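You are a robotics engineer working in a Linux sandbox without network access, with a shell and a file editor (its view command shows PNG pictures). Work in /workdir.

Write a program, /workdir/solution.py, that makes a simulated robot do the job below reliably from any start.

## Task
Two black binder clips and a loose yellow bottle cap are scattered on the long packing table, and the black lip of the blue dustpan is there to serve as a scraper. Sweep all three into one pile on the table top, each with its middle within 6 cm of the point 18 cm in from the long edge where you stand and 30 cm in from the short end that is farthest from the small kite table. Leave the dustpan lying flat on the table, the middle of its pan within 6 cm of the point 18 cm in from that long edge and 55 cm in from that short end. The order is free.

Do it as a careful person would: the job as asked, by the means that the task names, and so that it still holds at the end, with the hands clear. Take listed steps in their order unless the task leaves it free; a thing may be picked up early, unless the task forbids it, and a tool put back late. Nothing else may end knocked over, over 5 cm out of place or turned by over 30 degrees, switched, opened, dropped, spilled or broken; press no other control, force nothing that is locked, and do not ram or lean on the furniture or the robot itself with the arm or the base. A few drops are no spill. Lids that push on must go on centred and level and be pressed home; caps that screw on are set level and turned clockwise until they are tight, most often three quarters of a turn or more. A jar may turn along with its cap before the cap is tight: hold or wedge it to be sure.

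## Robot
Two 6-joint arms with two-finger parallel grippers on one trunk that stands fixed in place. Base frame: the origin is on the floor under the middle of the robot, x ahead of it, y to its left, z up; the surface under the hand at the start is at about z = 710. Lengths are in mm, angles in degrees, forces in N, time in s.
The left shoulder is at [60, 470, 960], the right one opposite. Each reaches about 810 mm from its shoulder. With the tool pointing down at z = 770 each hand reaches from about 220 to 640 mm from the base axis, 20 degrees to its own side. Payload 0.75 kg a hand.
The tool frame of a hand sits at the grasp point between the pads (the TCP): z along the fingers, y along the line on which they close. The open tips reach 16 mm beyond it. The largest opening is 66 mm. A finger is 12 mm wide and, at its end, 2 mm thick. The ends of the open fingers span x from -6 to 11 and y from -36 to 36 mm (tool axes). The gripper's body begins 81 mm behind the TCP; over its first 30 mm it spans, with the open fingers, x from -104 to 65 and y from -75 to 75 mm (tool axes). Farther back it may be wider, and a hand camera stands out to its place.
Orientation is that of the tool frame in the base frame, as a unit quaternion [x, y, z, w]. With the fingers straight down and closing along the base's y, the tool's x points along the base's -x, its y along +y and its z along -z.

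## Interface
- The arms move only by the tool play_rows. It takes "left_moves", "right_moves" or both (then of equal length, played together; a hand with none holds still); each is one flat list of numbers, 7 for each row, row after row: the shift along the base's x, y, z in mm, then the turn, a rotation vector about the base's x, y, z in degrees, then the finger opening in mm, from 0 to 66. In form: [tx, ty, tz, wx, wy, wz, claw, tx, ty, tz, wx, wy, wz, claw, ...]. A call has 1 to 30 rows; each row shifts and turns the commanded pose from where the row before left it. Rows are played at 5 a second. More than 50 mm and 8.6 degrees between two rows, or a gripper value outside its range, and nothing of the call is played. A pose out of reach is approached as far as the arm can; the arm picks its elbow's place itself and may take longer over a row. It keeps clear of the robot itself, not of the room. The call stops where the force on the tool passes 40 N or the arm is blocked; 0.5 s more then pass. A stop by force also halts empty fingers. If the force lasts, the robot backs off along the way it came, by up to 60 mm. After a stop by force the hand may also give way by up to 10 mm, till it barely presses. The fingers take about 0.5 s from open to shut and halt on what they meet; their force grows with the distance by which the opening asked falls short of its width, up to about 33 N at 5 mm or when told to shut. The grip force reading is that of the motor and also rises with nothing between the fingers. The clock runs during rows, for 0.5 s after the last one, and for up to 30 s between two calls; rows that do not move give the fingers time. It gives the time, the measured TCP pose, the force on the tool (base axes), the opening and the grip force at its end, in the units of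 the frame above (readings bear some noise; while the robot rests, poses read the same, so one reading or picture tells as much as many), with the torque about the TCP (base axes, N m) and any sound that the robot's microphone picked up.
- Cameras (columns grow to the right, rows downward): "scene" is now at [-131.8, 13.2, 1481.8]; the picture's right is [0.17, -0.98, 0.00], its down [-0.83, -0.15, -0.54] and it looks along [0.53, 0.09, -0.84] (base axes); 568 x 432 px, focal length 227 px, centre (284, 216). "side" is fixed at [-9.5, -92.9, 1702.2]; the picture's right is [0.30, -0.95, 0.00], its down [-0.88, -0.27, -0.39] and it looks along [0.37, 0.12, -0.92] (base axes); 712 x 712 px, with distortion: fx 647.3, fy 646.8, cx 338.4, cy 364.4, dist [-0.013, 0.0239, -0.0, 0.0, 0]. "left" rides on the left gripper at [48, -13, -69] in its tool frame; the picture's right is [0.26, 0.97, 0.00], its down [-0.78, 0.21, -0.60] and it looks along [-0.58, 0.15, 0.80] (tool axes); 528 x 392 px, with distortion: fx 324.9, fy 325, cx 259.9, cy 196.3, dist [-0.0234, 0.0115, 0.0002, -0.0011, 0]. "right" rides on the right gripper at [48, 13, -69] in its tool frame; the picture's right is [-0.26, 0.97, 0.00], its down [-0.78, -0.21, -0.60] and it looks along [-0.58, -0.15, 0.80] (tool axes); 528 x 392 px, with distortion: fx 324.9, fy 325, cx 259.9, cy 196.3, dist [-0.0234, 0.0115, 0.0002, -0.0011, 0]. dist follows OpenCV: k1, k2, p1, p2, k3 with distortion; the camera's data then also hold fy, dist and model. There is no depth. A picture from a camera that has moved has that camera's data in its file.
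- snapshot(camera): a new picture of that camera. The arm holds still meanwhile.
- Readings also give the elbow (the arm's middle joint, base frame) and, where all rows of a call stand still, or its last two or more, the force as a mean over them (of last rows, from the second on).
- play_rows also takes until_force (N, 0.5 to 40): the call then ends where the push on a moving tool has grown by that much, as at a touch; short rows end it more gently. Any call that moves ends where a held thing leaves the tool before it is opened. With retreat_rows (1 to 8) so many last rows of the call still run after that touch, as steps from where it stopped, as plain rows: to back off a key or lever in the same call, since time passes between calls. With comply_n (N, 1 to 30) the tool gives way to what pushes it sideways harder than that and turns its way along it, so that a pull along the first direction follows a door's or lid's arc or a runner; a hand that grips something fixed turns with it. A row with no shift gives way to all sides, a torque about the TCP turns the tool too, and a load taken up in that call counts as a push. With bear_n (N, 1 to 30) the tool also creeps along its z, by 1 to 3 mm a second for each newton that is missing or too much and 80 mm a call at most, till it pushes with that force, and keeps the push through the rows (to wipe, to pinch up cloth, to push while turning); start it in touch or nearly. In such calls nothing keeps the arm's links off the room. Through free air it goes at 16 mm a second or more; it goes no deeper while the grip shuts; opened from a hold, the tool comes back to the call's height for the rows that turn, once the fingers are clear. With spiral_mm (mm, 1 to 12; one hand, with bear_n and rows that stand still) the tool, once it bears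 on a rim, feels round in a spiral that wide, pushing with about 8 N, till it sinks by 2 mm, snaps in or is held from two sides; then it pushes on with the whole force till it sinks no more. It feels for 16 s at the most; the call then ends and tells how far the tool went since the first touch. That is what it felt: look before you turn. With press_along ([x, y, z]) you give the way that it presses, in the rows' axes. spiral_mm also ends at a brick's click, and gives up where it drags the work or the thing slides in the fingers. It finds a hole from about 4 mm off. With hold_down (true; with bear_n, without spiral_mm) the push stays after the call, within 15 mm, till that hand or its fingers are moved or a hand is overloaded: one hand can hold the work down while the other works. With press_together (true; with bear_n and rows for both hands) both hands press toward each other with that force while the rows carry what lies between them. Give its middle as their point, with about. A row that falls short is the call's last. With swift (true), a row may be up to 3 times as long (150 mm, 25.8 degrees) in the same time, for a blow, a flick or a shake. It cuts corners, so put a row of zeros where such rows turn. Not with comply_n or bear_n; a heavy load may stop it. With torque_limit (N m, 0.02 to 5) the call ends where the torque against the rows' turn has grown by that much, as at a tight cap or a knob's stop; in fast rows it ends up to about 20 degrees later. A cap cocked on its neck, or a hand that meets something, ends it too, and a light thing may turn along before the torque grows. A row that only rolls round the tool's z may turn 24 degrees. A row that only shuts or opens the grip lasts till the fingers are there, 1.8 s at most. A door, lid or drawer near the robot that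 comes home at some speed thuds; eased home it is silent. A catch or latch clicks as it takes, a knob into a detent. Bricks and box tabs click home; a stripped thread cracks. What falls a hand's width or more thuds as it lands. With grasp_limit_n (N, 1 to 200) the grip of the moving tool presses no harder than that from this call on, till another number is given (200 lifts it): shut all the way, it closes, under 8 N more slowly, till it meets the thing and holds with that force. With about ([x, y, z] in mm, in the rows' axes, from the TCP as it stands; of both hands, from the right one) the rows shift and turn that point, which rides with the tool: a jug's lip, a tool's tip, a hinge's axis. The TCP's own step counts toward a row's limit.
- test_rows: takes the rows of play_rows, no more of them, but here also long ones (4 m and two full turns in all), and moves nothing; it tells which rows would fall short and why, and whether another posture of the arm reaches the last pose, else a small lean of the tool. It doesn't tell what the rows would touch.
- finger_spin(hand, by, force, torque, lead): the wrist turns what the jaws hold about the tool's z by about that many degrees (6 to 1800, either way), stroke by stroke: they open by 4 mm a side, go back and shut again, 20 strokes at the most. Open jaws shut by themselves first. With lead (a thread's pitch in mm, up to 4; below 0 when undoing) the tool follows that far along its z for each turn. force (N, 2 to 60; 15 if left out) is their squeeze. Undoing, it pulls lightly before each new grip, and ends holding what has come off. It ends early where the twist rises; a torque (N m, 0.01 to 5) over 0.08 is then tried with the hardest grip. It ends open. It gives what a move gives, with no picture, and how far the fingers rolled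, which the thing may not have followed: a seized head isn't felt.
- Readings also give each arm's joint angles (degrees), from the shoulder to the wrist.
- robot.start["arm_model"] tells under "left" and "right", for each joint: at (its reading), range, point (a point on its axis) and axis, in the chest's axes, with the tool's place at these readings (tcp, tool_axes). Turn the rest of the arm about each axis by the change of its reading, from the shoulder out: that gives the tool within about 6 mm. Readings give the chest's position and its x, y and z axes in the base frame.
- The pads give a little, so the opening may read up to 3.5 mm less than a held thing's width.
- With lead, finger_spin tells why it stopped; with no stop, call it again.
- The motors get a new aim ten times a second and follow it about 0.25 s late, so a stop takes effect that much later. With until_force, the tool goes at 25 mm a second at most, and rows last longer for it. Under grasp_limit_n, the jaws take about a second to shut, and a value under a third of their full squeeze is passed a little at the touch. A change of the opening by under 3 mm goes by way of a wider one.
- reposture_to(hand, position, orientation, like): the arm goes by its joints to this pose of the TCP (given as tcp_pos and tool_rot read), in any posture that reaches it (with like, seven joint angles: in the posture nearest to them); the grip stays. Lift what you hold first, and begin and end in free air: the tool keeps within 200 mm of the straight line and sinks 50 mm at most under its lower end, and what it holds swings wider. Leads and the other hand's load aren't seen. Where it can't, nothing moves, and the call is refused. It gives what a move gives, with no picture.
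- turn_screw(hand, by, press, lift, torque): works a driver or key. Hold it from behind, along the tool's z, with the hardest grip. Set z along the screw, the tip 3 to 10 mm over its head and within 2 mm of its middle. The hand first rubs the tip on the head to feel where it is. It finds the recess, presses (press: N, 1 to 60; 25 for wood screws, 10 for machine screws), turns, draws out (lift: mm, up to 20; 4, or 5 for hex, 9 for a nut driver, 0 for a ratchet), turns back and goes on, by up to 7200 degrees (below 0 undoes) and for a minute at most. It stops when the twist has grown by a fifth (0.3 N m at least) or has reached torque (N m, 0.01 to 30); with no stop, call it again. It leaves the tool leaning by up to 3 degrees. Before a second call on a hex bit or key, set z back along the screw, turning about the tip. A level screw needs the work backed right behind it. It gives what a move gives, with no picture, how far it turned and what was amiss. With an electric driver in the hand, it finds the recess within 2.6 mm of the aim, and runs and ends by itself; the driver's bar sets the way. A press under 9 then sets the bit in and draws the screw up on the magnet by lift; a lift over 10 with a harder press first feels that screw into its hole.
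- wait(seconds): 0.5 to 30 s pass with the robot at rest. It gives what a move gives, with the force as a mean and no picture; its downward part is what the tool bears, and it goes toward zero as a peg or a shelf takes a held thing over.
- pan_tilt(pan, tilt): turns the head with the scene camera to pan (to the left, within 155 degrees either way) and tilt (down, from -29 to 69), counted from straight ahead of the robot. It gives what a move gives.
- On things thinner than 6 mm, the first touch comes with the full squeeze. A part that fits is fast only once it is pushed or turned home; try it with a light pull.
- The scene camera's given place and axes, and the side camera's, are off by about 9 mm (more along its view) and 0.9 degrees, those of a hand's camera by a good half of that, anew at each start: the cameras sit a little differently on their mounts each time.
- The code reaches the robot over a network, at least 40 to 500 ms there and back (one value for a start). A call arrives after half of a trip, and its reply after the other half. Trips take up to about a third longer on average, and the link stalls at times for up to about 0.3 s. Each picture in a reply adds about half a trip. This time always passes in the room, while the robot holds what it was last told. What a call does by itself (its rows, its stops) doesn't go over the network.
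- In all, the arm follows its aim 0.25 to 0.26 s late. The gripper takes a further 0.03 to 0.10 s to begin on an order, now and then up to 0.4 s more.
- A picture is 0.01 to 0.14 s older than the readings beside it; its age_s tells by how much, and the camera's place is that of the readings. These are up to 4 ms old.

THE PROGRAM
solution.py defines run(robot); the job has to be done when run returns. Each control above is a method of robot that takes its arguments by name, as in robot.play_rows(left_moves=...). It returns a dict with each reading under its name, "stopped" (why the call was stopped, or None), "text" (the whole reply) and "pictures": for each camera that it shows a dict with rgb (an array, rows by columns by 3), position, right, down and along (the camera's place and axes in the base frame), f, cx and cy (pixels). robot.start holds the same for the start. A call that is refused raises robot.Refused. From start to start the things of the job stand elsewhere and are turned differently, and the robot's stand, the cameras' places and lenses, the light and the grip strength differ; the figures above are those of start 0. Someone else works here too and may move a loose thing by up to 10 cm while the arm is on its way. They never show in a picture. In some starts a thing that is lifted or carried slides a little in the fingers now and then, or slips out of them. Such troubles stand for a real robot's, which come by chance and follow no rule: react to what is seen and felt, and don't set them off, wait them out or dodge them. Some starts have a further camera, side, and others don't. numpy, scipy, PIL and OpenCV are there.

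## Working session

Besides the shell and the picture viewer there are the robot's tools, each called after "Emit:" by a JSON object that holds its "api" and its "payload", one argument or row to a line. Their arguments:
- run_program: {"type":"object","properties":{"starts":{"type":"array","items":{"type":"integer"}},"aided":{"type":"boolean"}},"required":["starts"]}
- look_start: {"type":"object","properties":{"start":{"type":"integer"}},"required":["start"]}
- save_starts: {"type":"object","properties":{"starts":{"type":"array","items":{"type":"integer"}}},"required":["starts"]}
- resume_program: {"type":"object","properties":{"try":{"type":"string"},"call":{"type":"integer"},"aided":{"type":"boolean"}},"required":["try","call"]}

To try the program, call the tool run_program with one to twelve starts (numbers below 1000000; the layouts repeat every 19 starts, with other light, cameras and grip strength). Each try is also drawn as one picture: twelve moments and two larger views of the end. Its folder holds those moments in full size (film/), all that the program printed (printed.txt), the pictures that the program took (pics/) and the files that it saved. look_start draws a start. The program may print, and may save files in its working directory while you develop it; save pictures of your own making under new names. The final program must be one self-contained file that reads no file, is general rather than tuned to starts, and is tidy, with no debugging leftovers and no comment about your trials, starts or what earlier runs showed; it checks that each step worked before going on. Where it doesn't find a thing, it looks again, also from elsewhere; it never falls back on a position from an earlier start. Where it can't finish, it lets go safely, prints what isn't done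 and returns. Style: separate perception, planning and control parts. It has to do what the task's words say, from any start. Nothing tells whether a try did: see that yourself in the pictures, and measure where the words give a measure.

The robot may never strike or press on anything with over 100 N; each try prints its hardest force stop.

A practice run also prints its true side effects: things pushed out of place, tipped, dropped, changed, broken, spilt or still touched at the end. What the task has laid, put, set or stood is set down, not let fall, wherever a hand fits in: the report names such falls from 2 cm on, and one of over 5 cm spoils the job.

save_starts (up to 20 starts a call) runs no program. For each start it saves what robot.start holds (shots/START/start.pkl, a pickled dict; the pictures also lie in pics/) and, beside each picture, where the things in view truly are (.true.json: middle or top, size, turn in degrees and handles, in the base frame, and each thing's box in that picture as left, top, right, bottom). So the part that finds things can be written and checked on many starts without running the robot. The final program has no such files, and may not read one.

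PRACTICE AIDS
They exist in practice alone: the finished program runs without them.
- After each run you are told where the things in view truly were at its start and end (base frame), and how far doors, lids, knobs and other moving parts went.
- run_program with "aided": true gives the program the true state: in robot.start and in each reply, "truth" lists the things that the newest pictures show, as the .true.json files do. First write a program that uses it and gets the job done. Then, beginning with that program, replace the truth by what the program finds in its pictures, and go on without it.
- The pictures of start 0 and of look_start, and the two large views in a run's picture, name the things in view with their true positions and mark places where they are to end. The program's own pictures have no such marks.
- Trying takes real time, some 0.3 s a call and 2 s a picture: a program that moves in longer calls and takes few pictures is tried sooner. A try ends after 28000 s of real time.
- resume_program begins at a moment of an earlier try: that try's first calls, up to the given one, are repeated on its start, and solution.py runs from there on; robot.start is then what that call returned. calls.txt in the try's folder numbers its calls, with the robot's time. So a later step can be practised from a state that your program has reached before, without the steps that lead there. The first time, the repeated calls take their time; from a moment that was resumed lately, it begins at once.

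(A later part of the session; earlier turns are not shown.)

View /workdir/pics/m0.png

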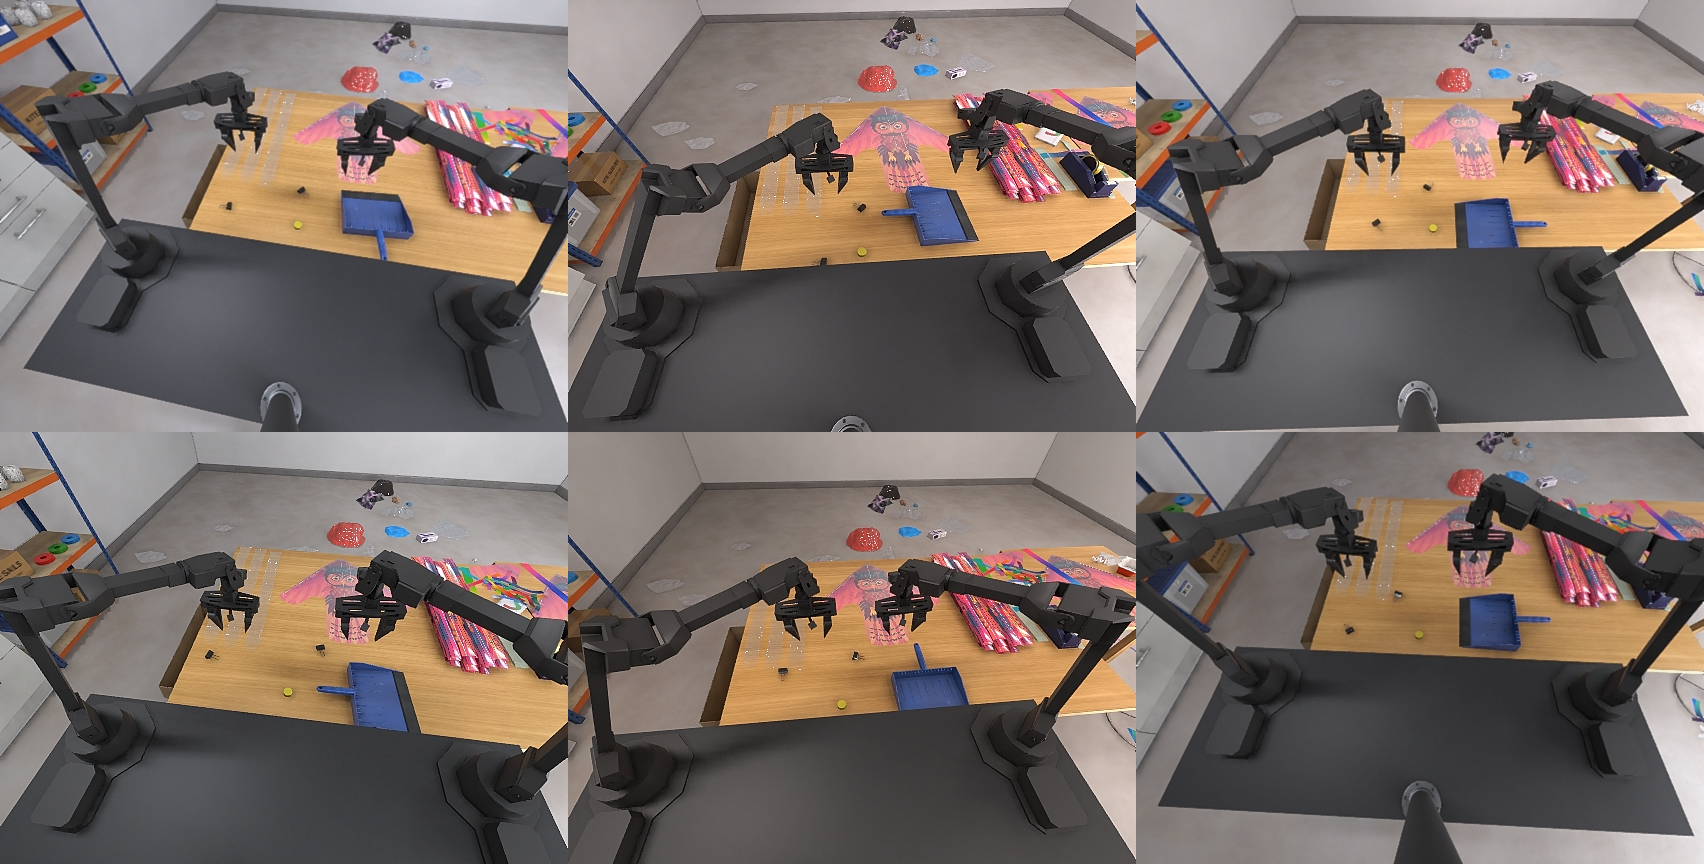

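View /workdir/pics/m6.png

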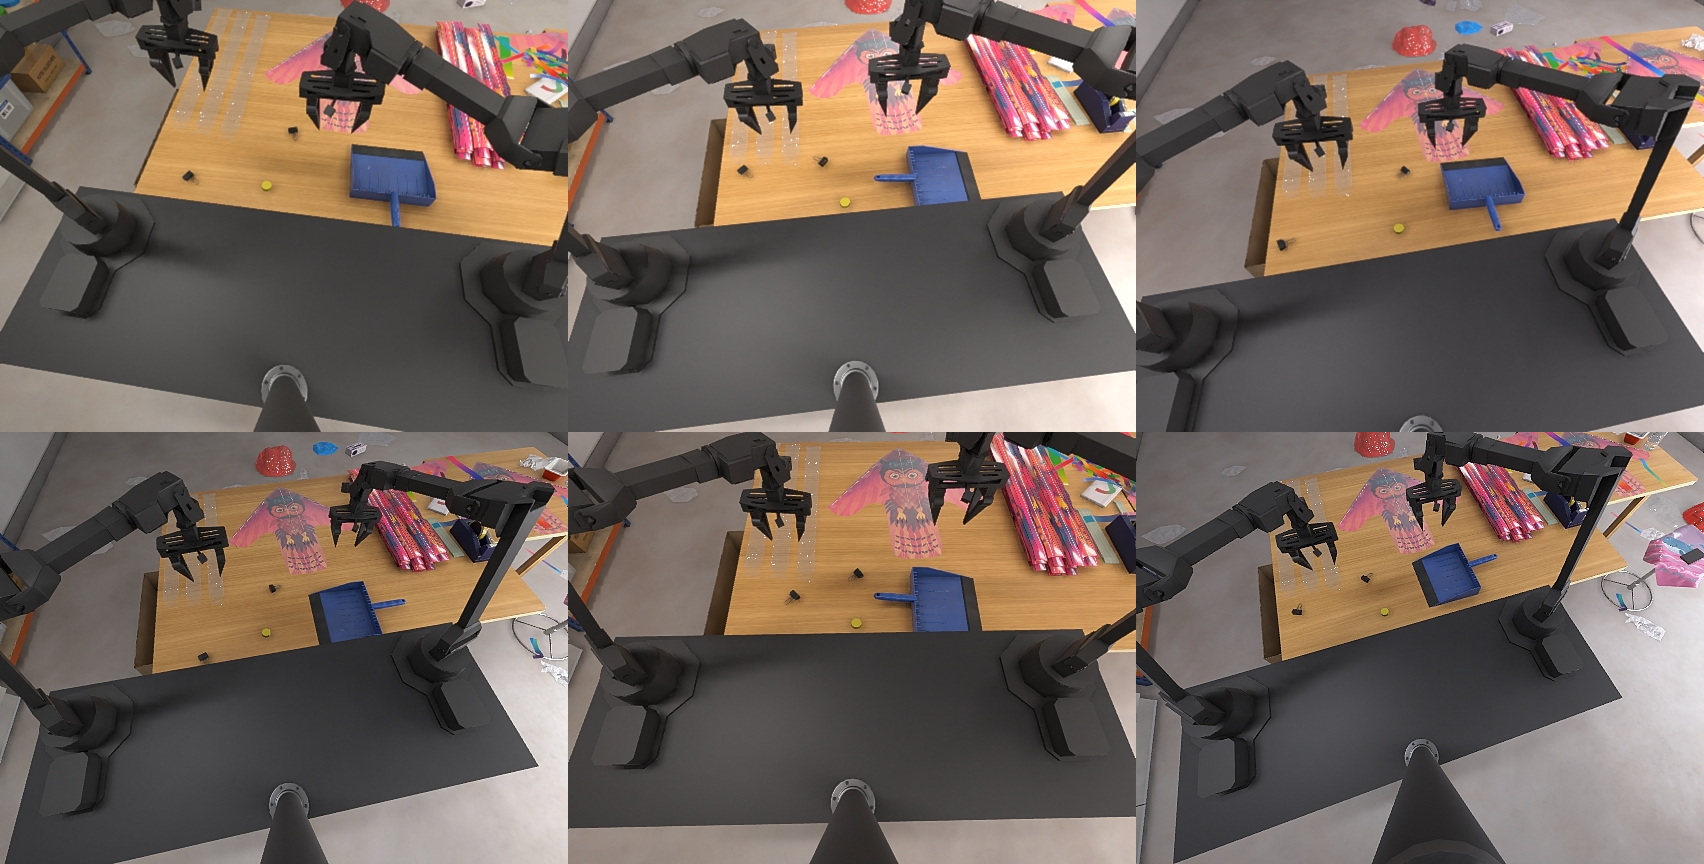

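View /workdir/pics/m12.png

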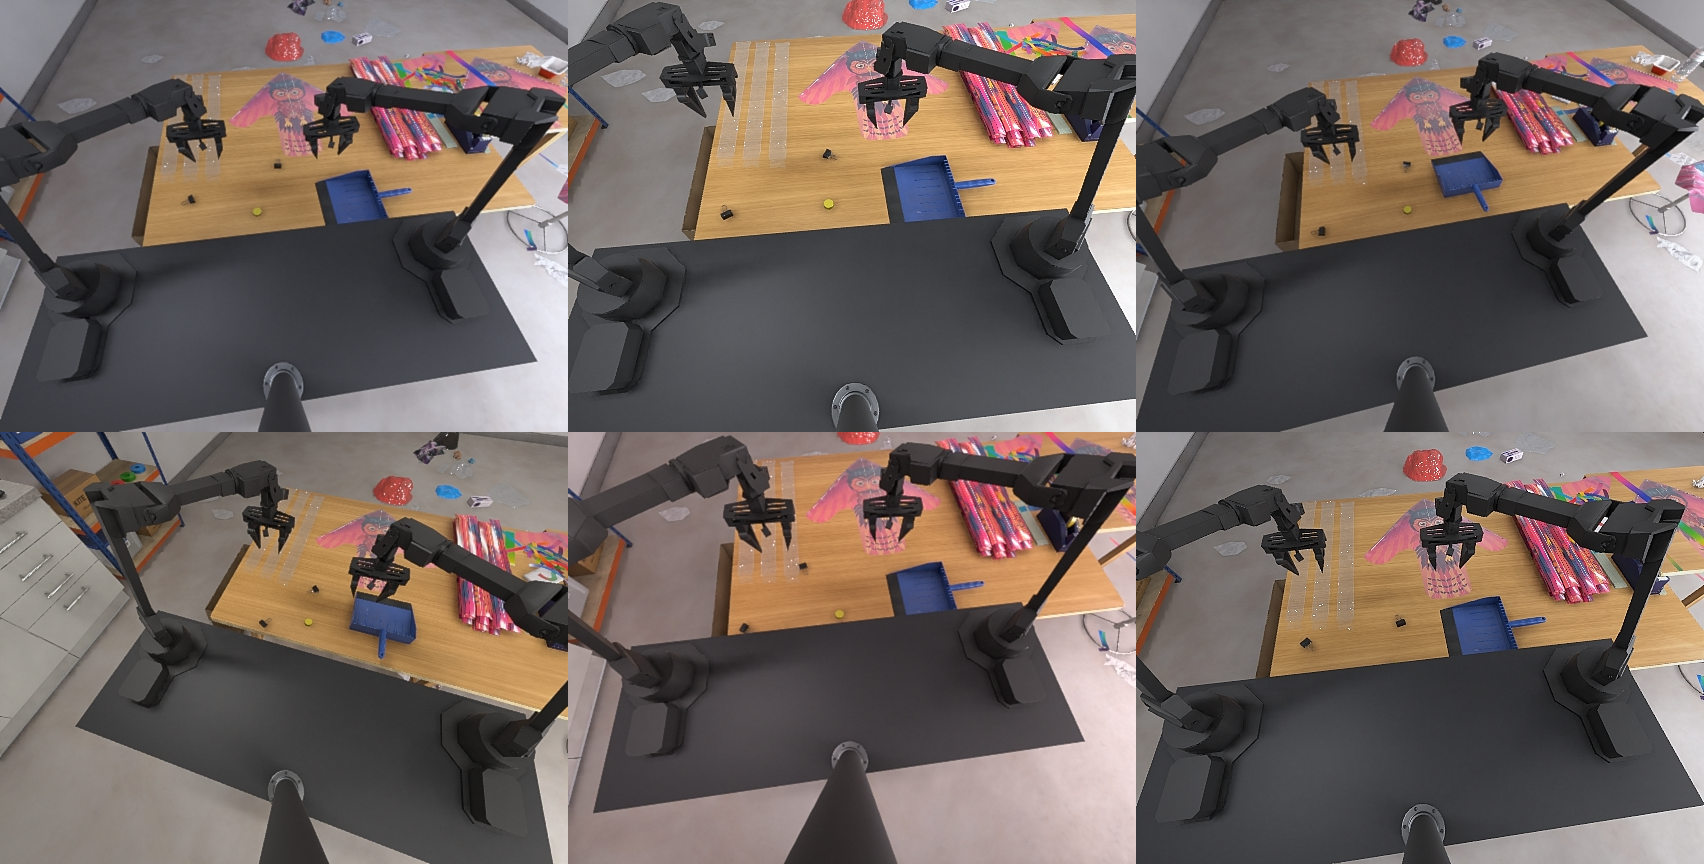

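```bash
cd /workdir; python3 -c "
import pickle,json,numpy as np,cv2
from PIL import Image
ims=[]
for s in range(20):
    d=pickle.load(open(f'shots/{s}/start.pkl','rb'))
    p=d['pictures']['side']
    print(s,p['position'],p['along'],p['f'],p['rgb'].shape, d['pictures']['left']['rgb'].shape, d['pictures']['left']['f'],d['pictures']['right']['f'],d['pictures']['scene']['rgb'].shape)
    ims.append(cv2.resize(p['rgb'],(400,400),interpolation=cv2.INTER_AREA))
Image.fromarray(np.vstack([np.hstack(ims[k:k+5]) for k in range(0,20,5)])).save(f'pics/ms.png')
names={}
import glob
for f in glob.glob('shots/*/pics/*.true.json'):
    t=json.load(open(f))
    for th in t['things']:
        names.setdefault(th['name'],(f,th))
for n in names.values(): print(n)
"
```

```text
0 [  -9.5  -92.9 1702.2] [ 0.371   0.1158 -0.9214] 647.3 (712, 712, 3) (392, 528, 3) 324.9 324.9 (432, 568, 3)
1 [  37.6 -413.3 1697.4] [ 0.2796  0.3339 -0.9002] 622.2 (712, 712, 3) (392, 528, 3) 324.9 324.9 (432, 568, 3)
2 [ 119.8 -271.7 1725.8] [ 0.2328  0.2234 -0.9465] 660.0 (712, 712, 3) (392, 528, 3) 324.9 324.9 (432, 568, 3)
3 [ 616.1 -191.2 1698.1] [-0.2091  0.2096 -0.9552] 766.4 (712, 712, 3) (392, 528, 3) 324.9 324.9 (432, 568, 3)
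4 [  16.6 -110.3 1701.9] [ 0.2998  0.1079 -0.9479] 833.3 (712, 712, 3) (392, 528, 3) 324.9 324.9 (432, 568, 3)
5 [  49.7  -26.8 1746.8] [ 0.2953  0.0062 -0.9554] 663.0 (712, 712, 3) (392, 528, 3) 324.9 324.9 (432, 568, 3)
6 [ 374.3 -335.5 1701. ] [-0.0405  0.364  -0.9305] 607.9 (712, 712, 3) (392, 528, 3) 324.9 324.9 (432, 568, 3)
7 [ 530.1  -28.7 2105.4] [-0.2243 -0.0208 -0.9743] 886.3 (712, 712, 3) (392, 528, 3) 324.9 324.9 (432, 568, 3)
8 [ 620.4 -103.1 2112.2] [-0.1748  0.0708 -0.9821] 971.3 (712, 712, 3) (392, 528, 3) 324.9 324.9 (432, 568, 3)
9 [ 190.  -250.8 1793.7] [ 0.0628  0.1673 -0.9839] 748.5 (712, 712, 3) (392, 528, 3) 324.9 324.9 (432, 568, 3)
10 [ 185.  -177.6 1727.2] [ 0.1269  0.1257 -0.9839] 730.1 (712, 712, 3) (392, 528, 3) 324.9 324.9 (432, 568, 3)
11 [-119.5  -31.9 2082.6] [ 0.3403 -0.0181 -0.9402] 883.5 (712, 712, 3) (392, 528, 3) 324.9 324.9 (432, 568, 3)
12 [ 179.   -86.4 1760.6] [ 0.1615  0.0128 -0.9868] 589.9 (712, 712, 3) (392, 528, 3) 324.9 324.9 (432, 568, 3)
13 [  99.7  -67.4 1756.2] [ 0.2515  0.0711 -0.9652] 564.0 (712, 712, 3) (392, 528, 3) 324.9 324.9 (432, 568, 3)
14 [ 392.5 -271.  1768. ] [-0.0663  0.2063 -0.9762] 567.8 (712, 712, 3) (392, 528, 3) 324.9 324.9 (432, 568, 3)
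15 [ 448.8   80.9 2069.4] [-0.0706 -0.0569 -0.9959] 874.8 (712, 712, 3) (392, 528, 3) 324.9 324.9 (432, 568, 3)
16 [ 176.   -22.8 1818.1] [ 0.1102 -0.0346 -0.9933] 644.5 (712, 712, 3) (392, 528, 3) 324.9 324.9 (432, 568, 3)
17 [ -48.5   44.7 1749.1] [ 0.2952 -0.0141 -0.9553] 606.3 (712, 712, 3) (392, 528, 3) 324.9 324.9 (432, 568, 3)
18 [ 583.1 -103.7 2075.8] [-0.2072  0.0693 -0.9758] 957.6 (712, 712, 3) (392, 528, 3) 324.9 324.9 (432, 568, 3)
19 [ -20.8  -73.2 1699.3] [ 0.382   0.0961 -0.9192] 658.7 (712, 712, 3) (392, 528, 3) 324.9 324.9 (432, 568, 3)
('shots/3/pics/000_side.true.json', {'name': 'binder clip', 'centre': [442.0, 338.0, 718.0], 'size': [32.0, 53.0, 17.0], 'yaw': 169.0, 'tilt': 0, 'foot_top_z': [710.0, 727.0], 'box': [491, 220, 529, 253]})
('shots/3/pics/000_side.true.json', {'name': 'packing table front', 'top': [350.0, -310.0, 710.0], 'size': [1460.0, 250.0], 'yaw': -90.0})
('shots/3/pics/000_side.true.json', {'name': 'lid', 'centre': [320.0, 30.0, 717.0], 'size': [31.0, 31.0, 14.0], 'yaw': -90.0, 'tilt': 0, 'foot_top_z': [710.0, 724.0], 'box': [280, 315, 304, 339]})
('shots/3/pics/000_side.true.json', {'name': 'dustpan', 'centre': [333.0, -236.0, 742.0], 'size': [343.0, 245.0, 64.0], 'yaw': -86.0, 'tilt': 0, 'foot_top_z': [710.0, 774.0], 'handles': [[325.0, -118.0, 759.0]], 'box': [-10, 363, 243, 641]})
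('shots/17/pics/000_side.true.json', {'name': 'kite sleeve', 'centre': [770.0, 200.0, 712.0], 'corners': [[1130.0, 174.0, 710.0], [1130.0, 226.0, 710.0], [390.0, 226.0, 710.0], [390.0, 174.0, 710.0]], 'top_z': 713.0, 'own_corners': [[390.0, 226.0, 710.0], [390.0, 174.0, 710.0], [1130.0, 174.0, 713.0], [1130.0, 226.0, 713.0]], 'lies_open': 1.0, 'box': [222, -9, 255, 310]})
```

View /workdir/pics/ms.png

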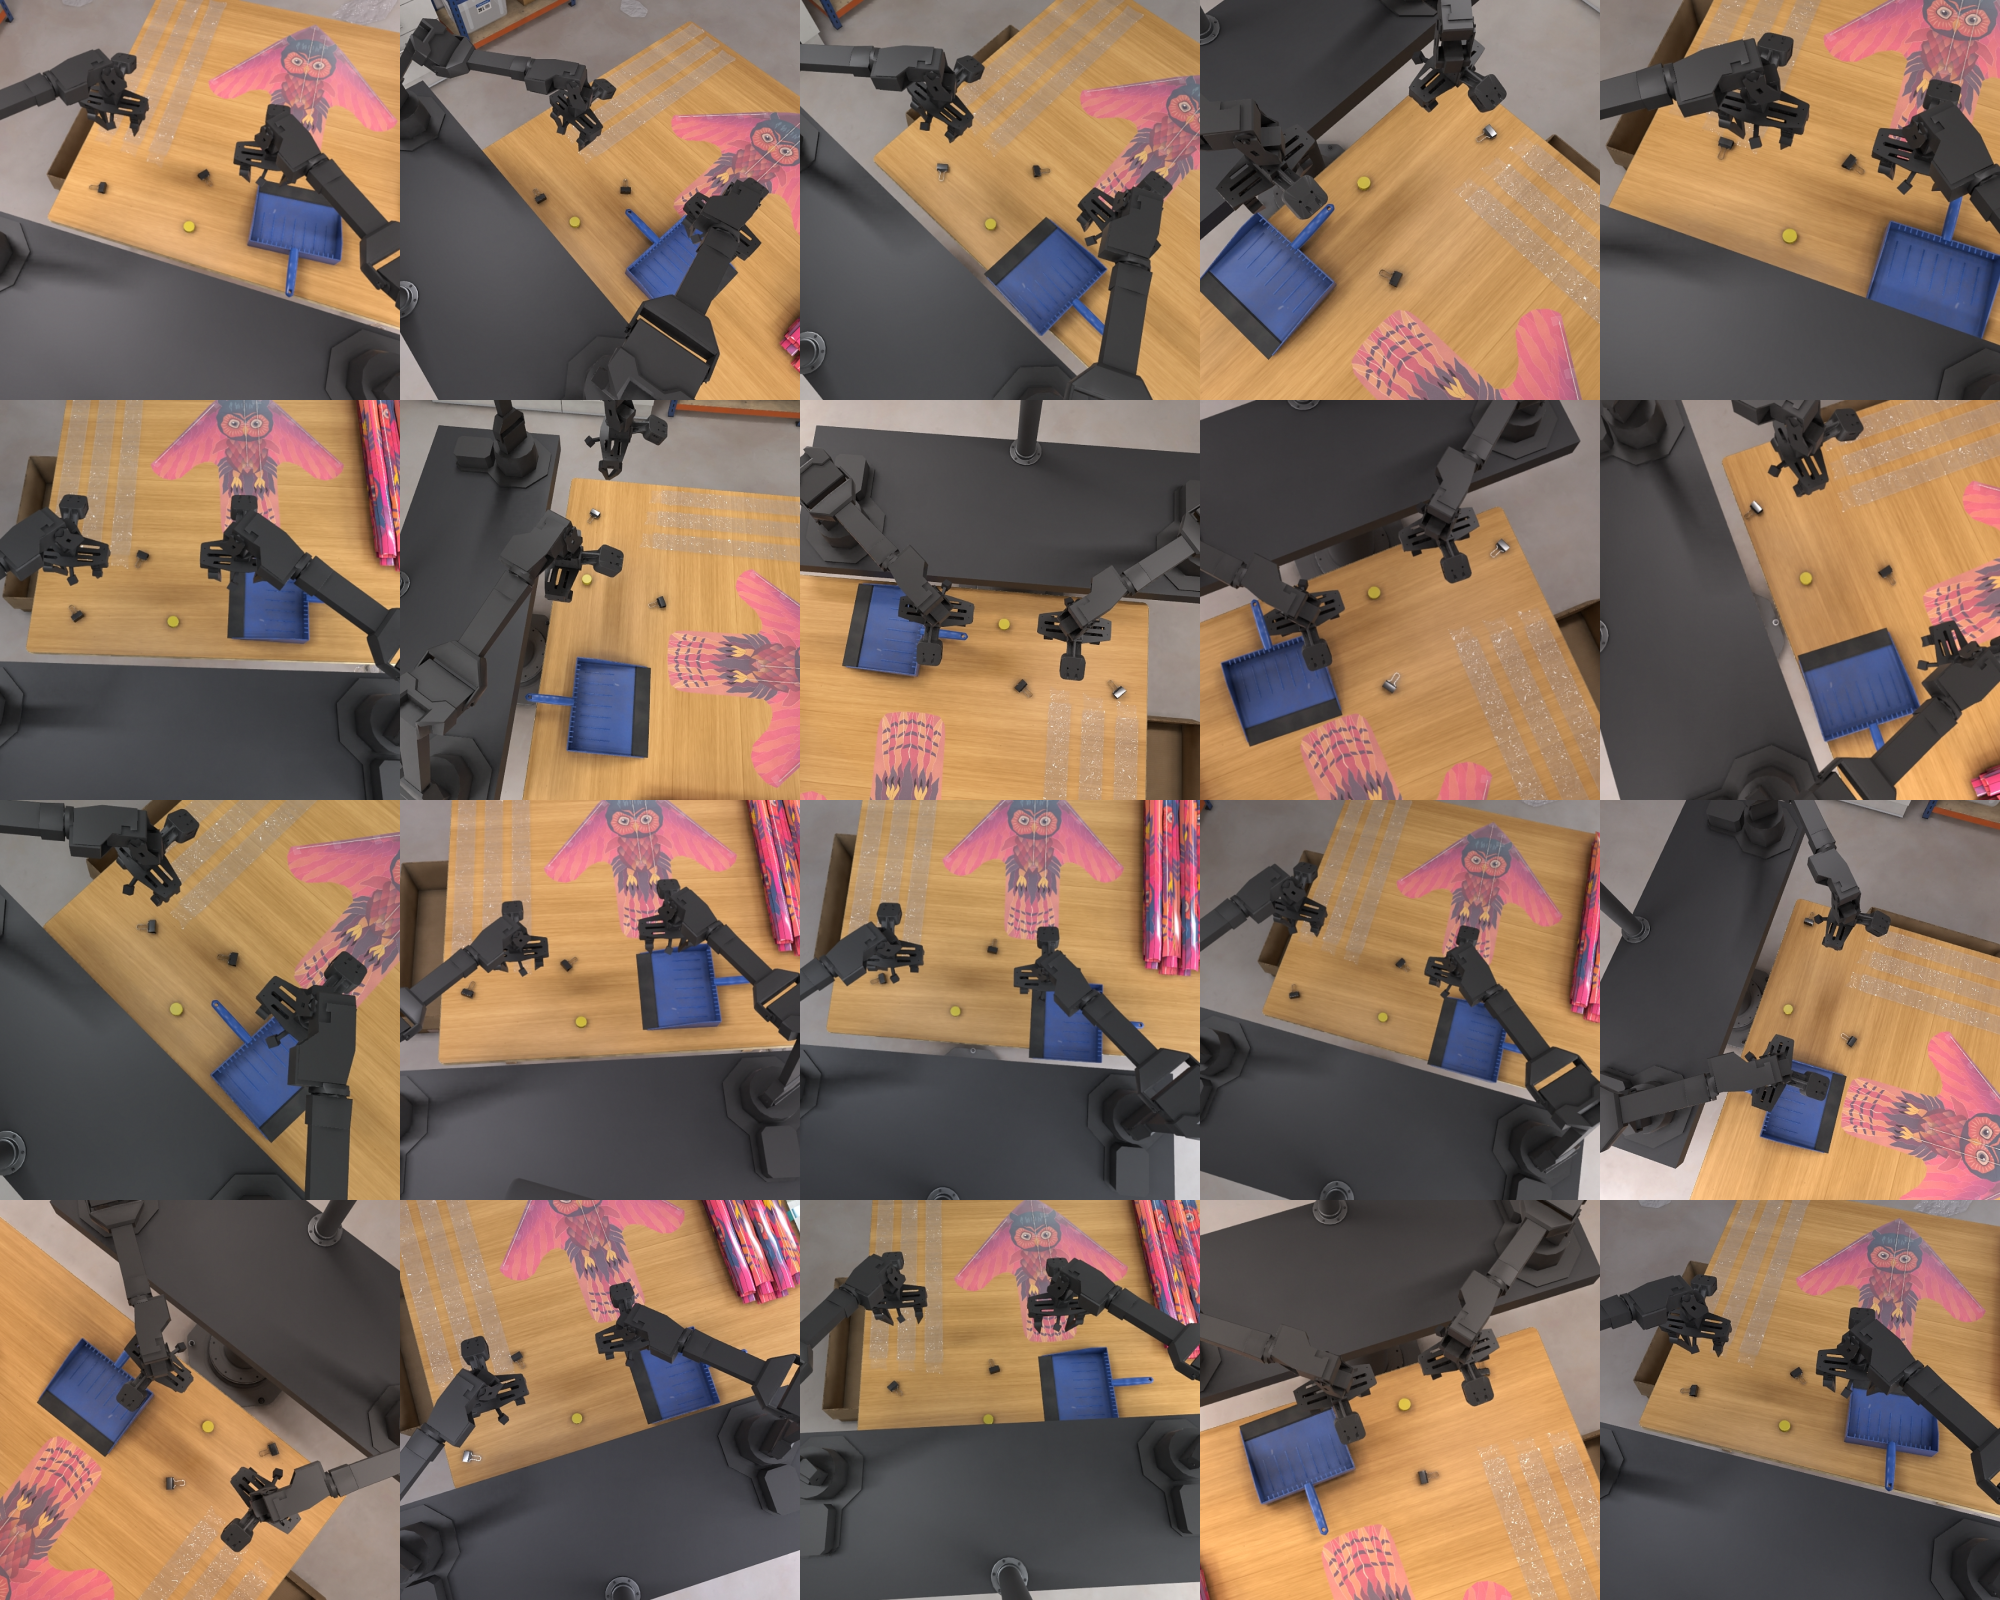

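```bash
mkdir -p /workdir/dev; cd /workdir; cat > dev/util.py <<'EOF'
import pickle,json,numpy as np,cv2
from PIL import Image
def load(s): return pickle.load(open(f'/workdir/shots/{s}/start.pkl','rb'))
def truth(s,c='scene'): return json.load(open(f'/workdir/shots/{s}/pics/000_{c}.true.json'))['things']
def KD(p):
    return np.array([[p['f'],0,p['cx']],[0,p.get('fy',p['f']),p['cy']],[0,0,1.]]), np.array(p.get('dist',np.zeros(5)),float)
def Rof(p): return np.array([p['right'],p['down'],p['along']],float)
def proj(p,X):
    K,D=KD(p); X=np.asarray(X,float); Y=(X.reshape(-1,3)-p['position'])@Rof(p).T
    z=np.maximum(Y[:,2],1e-3);x=Y[:,0]/z;y=Y[:,1]/z;r2=x*x+y*y
    k=1+D[0]*r2+D[1]*r2*r2
    xd=x*k+2*D[2]*x*y+D[3]*(r2+2*x*x); yd=y*k+D[2]*(r2+2*y*y)+2*D[3]*x*y
    return np.stack([K[0,0]*xd+K[0,2],K[1,1]*yd+K[1,2]],-1).reshape(X.shape[:-1]+(2,))
def ray(p,uv):
    K,D=KD(p); n=cv2.undistortPoints(np.asarray(uv,float).reshape(-1,1,2),K,D).reshape(-1,2)
    return np.c_[n,np.ones(len(n))]@Rof(p)
def onplane(p,uv,z):
    r=ray(p,uv); return p['position']+r*((z-p['position'][2])/r[:,2])[:,None]
def ortho(p,x0,x1,y0,y1,res,z=710):
    xs=np.arange(x1,x0,-res); ys=np.arange(y1,y0,-res)
    X,Y=np.meshgrid(xs,ys,indexing='ij')
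    uv=proj(p,np.stack([X,Y,np.full(X.shape,z)],-1)).astype(np.float32)
    return cv2.remap(p['rgb'],uv[...,0],uv[...,1],cv2.INTER_CUBIC)
def tri(obs):
    A=np.zeros((3,3));b=np.zeros(3)
    for p,uv in obs:
        r=ray(p,[uv])[0];r/=np.linalg.norm(r);M=np.eye(3)-np.outer(r,r);A+=M;b+=M@p['position']
    return np.linalg.solve(A,b)
def save(n,a): Image.fromarray(a).save('/workdir/pics/'+n)
EOF
cd dev; python3 -c "
from util import *
S=lambda s:load(s)['pictures']['side']; C=lambda s:load(s)['pictures']['scene']
k=712/400
print('rear right',tri([(S(7),(15*k,26*k)),(C(2),(1688-1136,415)),(C(9),(538,766-432)),(C(5),(1693-1136,835-432))]))
print('rear left',tri([(S(6),(39*k,26*k)),(C(0),(24,368)),(C(5),(1160-1136,806-432))]))
print('front left',tri([(S(6),(161*k,34*k)),(C(6),(79,187)),(S(8),(381*k,37*k))]))
for z in (800,820,840,860): print(z,onplane(C(10),[(284,200)],z),onplane(S(7),[(200*k,178*k)],z),onplane(S(5),[(200*k,266*k)],z),onplane(S(11),[(200*k,268*k)],z))
save('o.png',np.vstack([np.hstack([ortho(C(s),50,1150,-1250,650,2.) for s in r]) for r in ((0,11),(17,6))]))
"
```

```text
rear right [-230.82773554 -594.61600983  842.50579309]
rear left [-243.32407421  594.47848273  850.31061012]
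front left [178.35286155 588.04856508 859.40078361]
800 [[208.71840224 -11.95963366 800.        ]] [[152.62058679 -36.65778932 800.        ]] [[180.31057661 -49.1270524  800.        ]] [[166.60951165 -73.12345823 800.        ]]
820 [[198.27258236 -11.65703847 820.        ]] [[158.40393922 -36.53586824 820.        ]] [[177.55158682 -48.65542054 820.        ]] [[162.14811274 -72.4806474  820.        ]]
840 [[187.82676249 -11.35444327 840.        ]] [[164.18729165 -36.41394715 840.        ]] [[174.79259703 -48.18378868 840.        ]] [[157.68671384 -71.83783658 840.        ]]
860 [[177.38094262 -11.05184808 860.        ]] [[169.97064409 -36.29202606 860.        ]] [[172.03360724 -47.71215681 860.        ]] [[153.22531494 -71.19502575 860.        ]]
```

View /workdir/pics/o.png

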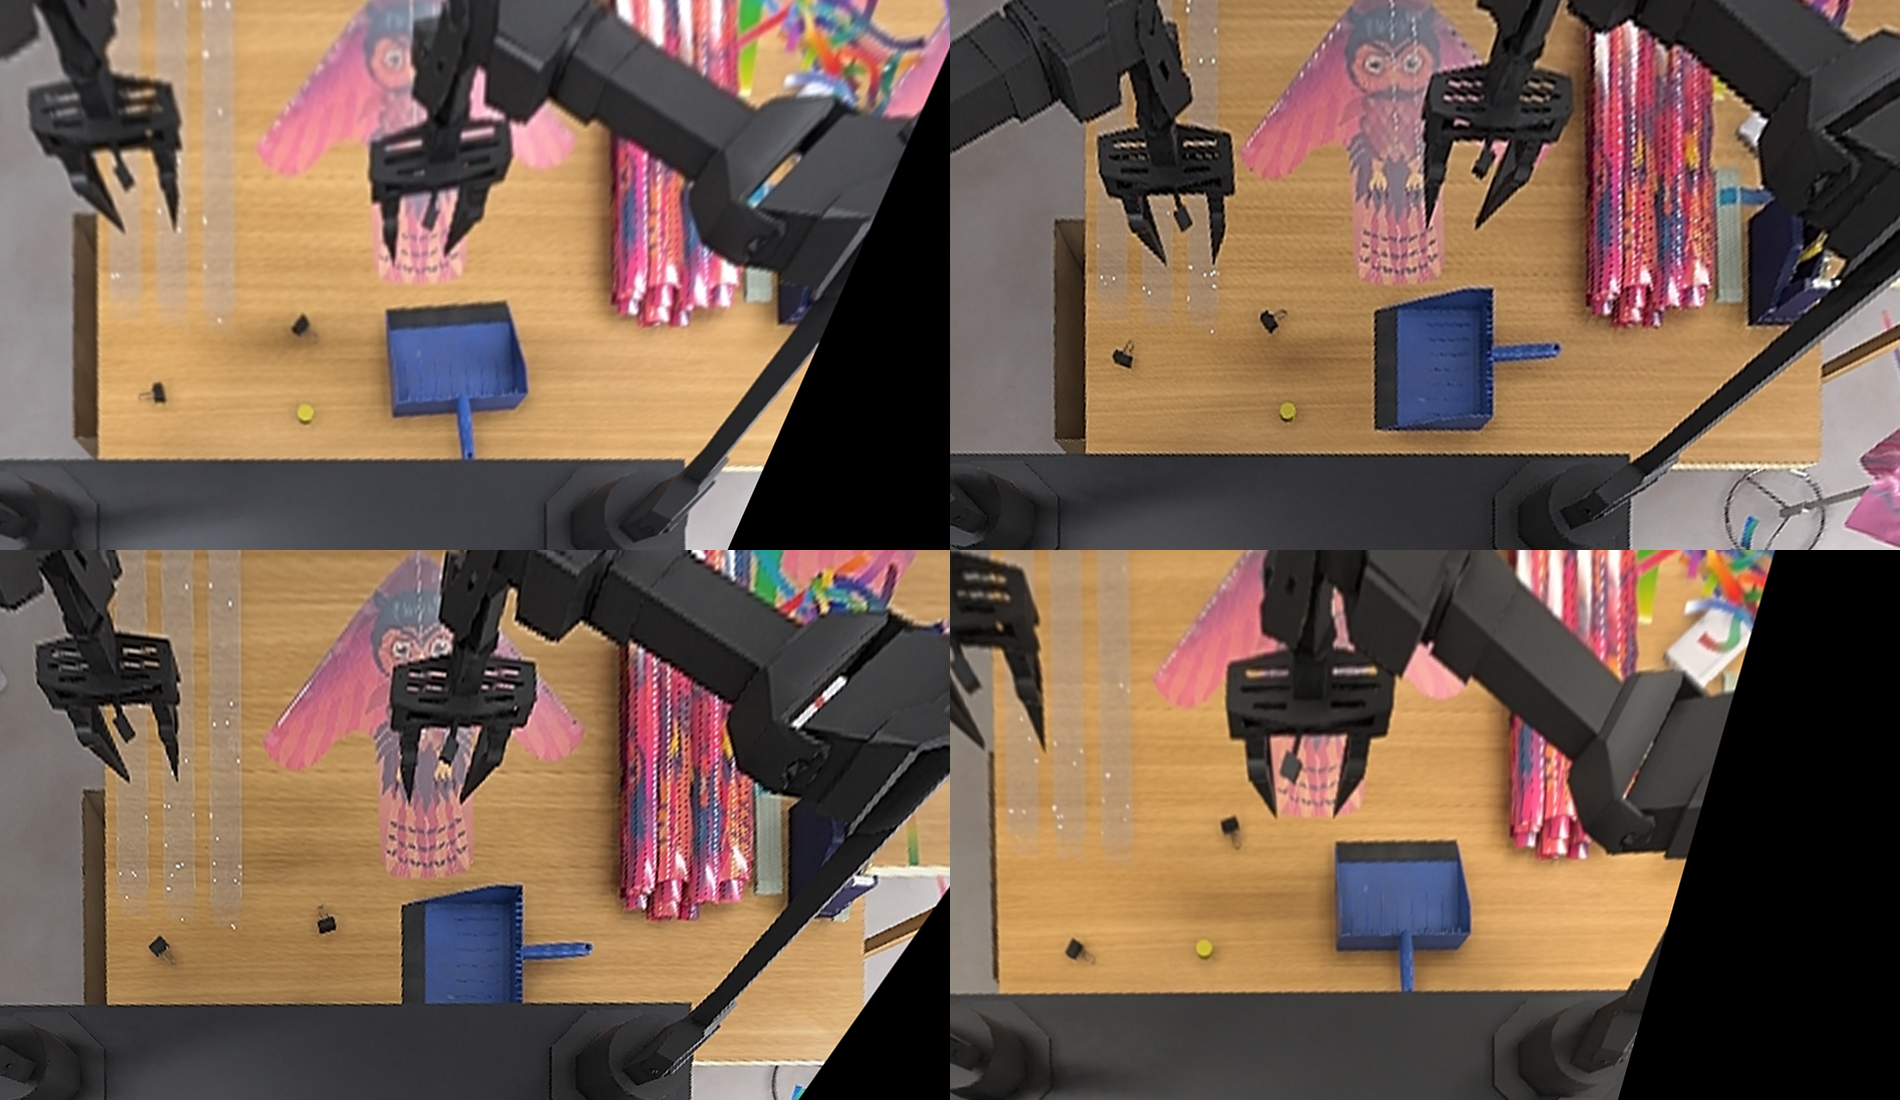

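```bash
cd /workdir; cat > dev/base.py <<'EOF'
import numpy as np, pickle, json
from scipy.spatial.transform import Rotation as Rot
def Rz(a): return Rot.from_euler('z',a,degrees=True).as_matrix()
def Ry(a): return Rot.from_euler('y',a,degrees=True).as_matrix()
def Rx(a): return Rot.from_euler('x',a,degrees=True).as_matrix()
DOWN=np.diag([-1.,1,-1])
class X:
    def __init__(s,robot):
        s.r=robot; s.last=robot.start; s.log=[('start',robot.start)]
        s.p={h:np.array(s.last[h+'_tcp_pos']) for h in('left','right')}
        s.R={h:Rot.from_quat(s.last[h+'_tool_rot']).as_matrix() for h in('left','right')}
        s.g={h:66 if s.last[h+'_opening']>60 else 0 for h in('left','right')}
    def rep(s,h,tag):
        l=s.last; R=Rot.from_quat(l[h+'_tool_rot']).as_matrix()
        print(tag,'t',l['clock'],'cmd',s.p[h].round(0),'err',(l[h+'_tcp_pos']-s.p[h]).round(1),Rot.from_matrix(R@s.R[h].T).as_rotvec(degrees=True).round(1),'F',l[h+'_force'],'T',l[h+'_ft_torque'],'op',l[h+'_opening'],l[h+'_grasp_force'],'q',l[h+'_joint angles'],l['stopped'],list(l['pictures']))
        s.log.append((tag,l))
    def move(s,h,p,R,g=None,step=30,ang=7,tag='mv',hold=0,**kw):
        p=np.array(p,float)
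        if g is not None: s.g[h]=g
        d=p-s.p[h]; w=Rot.from_matrix(R@s.R[h].T).as_rotvec(degrees=True)
        n=int(max(1,np.ceil(np.linalg.norm(d)/step),np.ceil(np.linalg.norm(w)/ang)))
        rows=[list(d/n)+list(w/n)+[s.g[h]]]*n+[[0]*6+[s.g[h]]]*hold
        for i in range(0,len(rows),30):
            s.last=s.r.play_rows(**{h+'_moves':[float(v) for r in rows[i:i+30] for v in r]},**kw)
        s.p[h]=p;s.R[h]=R; s.rep(h,tag)
    def snap(s,c,tag=''):
        l=s.r.snapshot(camera=c); s.log.append(('snap_'+c+'_'+tag,l)); 
        t=l.get('truth')
        if t:
            if isinstance(t,dict): t=t['things']
            for th in t:
                if th['name'] in('dustpan','lid','binder clip','kite sleeve'): print('    ',c,tag,th['name'],{k:v for k,v in th.items() if k in('centre','yaw','tilt','foot_top_z','handles')})
        return l
    def dump(s): pickle.dump(s.log,open('log.pkl','wb'))
def things(l):
    t=l['truth']; return t['things'] if isinstance(t,dict) else t
EOF
cat dev/base.py > solution.py; cat >> solution.py <<'EOF'
def run(robot):
    x=X(robot)
    try:
        print(robot.start['truth'])
        pan=[t for t in things(robot.start) if t['name']=='dustpan'][0]
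        H=np.array(pan['handles'][0]); yaw=pan['yaw']; R=Rz(yaw)@DOWN; u=Rz(yaw)[:,0]
        H=H+25*u
        x.move('left',[400,120,830],Rz(-100)@Ry(-30)@DOWN)
        x.snap('left','a')
        x.move('right',H+[0,0,200]-60*u,R); print(x.last['text']); l=x.snap('right','200'); print(l['text'])
        x.move('right',H+[0,0,80],R); x.snap('right','80')
        x.move('right',H+[0,0,0],R,step=15); x.snap('right','0'); x.snap('left','0')
        x.move('right',H,R,g=0,hold=3); x.snap('right','shut')
        x.move('right',H+[0,0,60],R,step=10,hold=3); x.snap('right','up'); x.snap('left','up')
        x.last=robot.wait(seconds=10); x.rep('right','wait'); x.snap('left','up2')
        x.move('right',H+[0,0,220]+60*u,Rz(yaw)@Ry(35)@DOWN,step=15,hold=3); x.snap('right','tilt'); x.snap('left','tilt'); x.snap('scene','tilt')
        for z in (170,150,140,130,120,110,100,150):
            x.move('right',H+[0,0,z]+60*u,Rz(yaw)@Ry(35)@DOWN,step=10,hold=3); x.snap('left',str(z))
        x.snap('right','end')
    finally: x.dump()
EOF
```

```text
(no output)
```

Emit:
{"api": "run_program", "payload": {
  "starts": [5],
  "aided": true
}}

```text
start 5: the program ran to its end; ended at 47 s after 37 calls; force stops 0; side effects: dustpan is still touched; picture: runs/002_start5/film.png
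truly, at the start (base frame, mm): binder clip middle [340.0, 313.0, 718.0], turned -51.0 degrees; packing table front top [350.0, -310.0, 710.0], turned -90.0 degrees; binder clip middle [509.0, 136.0, 718.0], turned 68.0 degrees; lid middle [320.0, 30.0, 717.0], turned -90.0 degrees; dustpan middle [393.0, -301.0, 742.0], turned 88.0 degrees
truly, at the end (base frame, mm): binder clip middle [340.0, 313.0, 718.0], turned -51.0 degrees; packing table front top [350.0, -310.0, 710.0], turned -90.0 degrees; binder clip middle [509.0, 136.0, 718.0], turned 68.0 degrees; lid middle [320.0, 30.0, 717.0], turned -90.0 degrees; dustpan middle [395.0, -274.0, 832.0], turned 87.0 degrees
0, -362.0, 897.0]]}
mv t 42.6 cmd [ 391. -334.  869.] err [-1.5  0.8  8.4] [ 0.9  1.3 -0.5] F [1.9, 1.2, 6.3] T [0.0, 0.48, -0.14] op 21.8 20.9 q [36.3, 23.1, 0.0, 101.4, -25.5, 80.4, -41.8] None []
     left 110 binder clip {'centre': [340.0, 313.0, 718.0], 'yaw': -51.0, 'tilt': 0, 'foot_top_z': [710.0, 727.0]}
     left 110 binder clip {'centre': [509.0, 136.0, 718.0], 'yaw': 68.0, 'tilt': 0, 'foot_top_z': [710.0, 727.0]}
     left 110 lid {'centre': [320.0, 30.0, 717.0], 'yaw': -90.0, 'tilt': 0, 'foot_top_z': [710.0, 724.0]}
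     left 110 dustpan {'centre': [398.0, -265.0, 817.0], 'yaw': 87.0, 'tilt': 27, 'foot_top_z': [710.0, 924.0], 'handles': [[393.0, -362.0, 886.0]]}
mv t 44.2 cmd [ 391. -334.  859.] err [-1.4  0.6  8.3] [ 0.9  1.3 -0.5] F [1.5, 1.2, 5.9] T [-0.01, 0.46, -0.13] op 21.8 21.3 q [36.3, 24.2, 0.0, 101.9, -25.7, 79.0, -41.1] None []
     left 100 binder clip {'centre': [340.0, 313.0, 718.0], 'yaw': -51.0, 'tilt': 0, 'foot_top_z': [710.0, 727.0]}
     left 100 binder clip {'centre': [509.0, 136.0, 718.0], 'yaw': 68.0, 'tilt': 0, 'foot_top_z': [710.0, 727.0]}
     left 100 lid {'centre': [320.0, 30.0, 717.0], 'yaw': -90.0, 'tilt': 0, 'foot_top_z': [710.0, 724.0]}
     left 100 dustpan {'centre': [399.0, -262.0, 810.0], 'yaw': 87.0, 'tilt': 25, 'foot_top_z': [710.0, 911.0], 'handles': [[393.0, -363.0, 876.0]]}
mv t 46.7 cmd [ 391. -334.  909.] err [-4.2 -2.2 -9.3] [-0.7  2.9 -0.9] F [2.2, 1.0, -11.5] T [0.1, -0.32, 0.22] op 21.8 21.0 q [36.3, 21.7, 0.0, 99.6, -25.5, 85.6, -43.7] None []
     left 150 binder clip {'centre': [340.0, 313.0, 718.0], 'yaw': -51.0, 'tilt': 0, 'foot_top_z': [710.0, 727.0]}
     left 150 binder clip {'centre': [509.0, 136.0, 718.0], 'yaw': 68.0, 'tilt': 0, 'foot_top_z': [710.0, 727.0]}
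     left 150 lid {'centre': [320.0, 30.0, 717.0], 'yaw': -90.0, 'tilt': 0, 'foot_top_z': [710.0, 724.0]}
     left 150 dustpan {'centre': [395.0, -274.0, 831.0], 'yaw': 87.0, 'tilt': 33, 'foot_top_z': [710.0, 953.0], 'handles': [[390.0, -364.0, 911.0]]}
     right end binder clip {'centre': [340.0, 313.0, 718.0], 'yaw': -51.0, 'tilt': 0, 'foot_top_z': [710.0, 727.0]}
     right end binder clip {'centre': [509.0, 136.0, 718.0], 'yaw': 68.0, 'tilt': 0, 'foot_top_z': [710.0, 727.0]}
     right end lid {'centre': [320.0, 30.0, 717.0], 'yaw': -90.0, 'tilt': 0, 'foot_top_z': [710.0, 724.0]}
     right end dustpan {'centre': [395.0, -274.0, 831.0], 'yaw': 87.0, 'tilt': 33, 'foot_top_z': [710.0, 953.0], 'handles': [[390.0, -364.0, 911.0]]}
```

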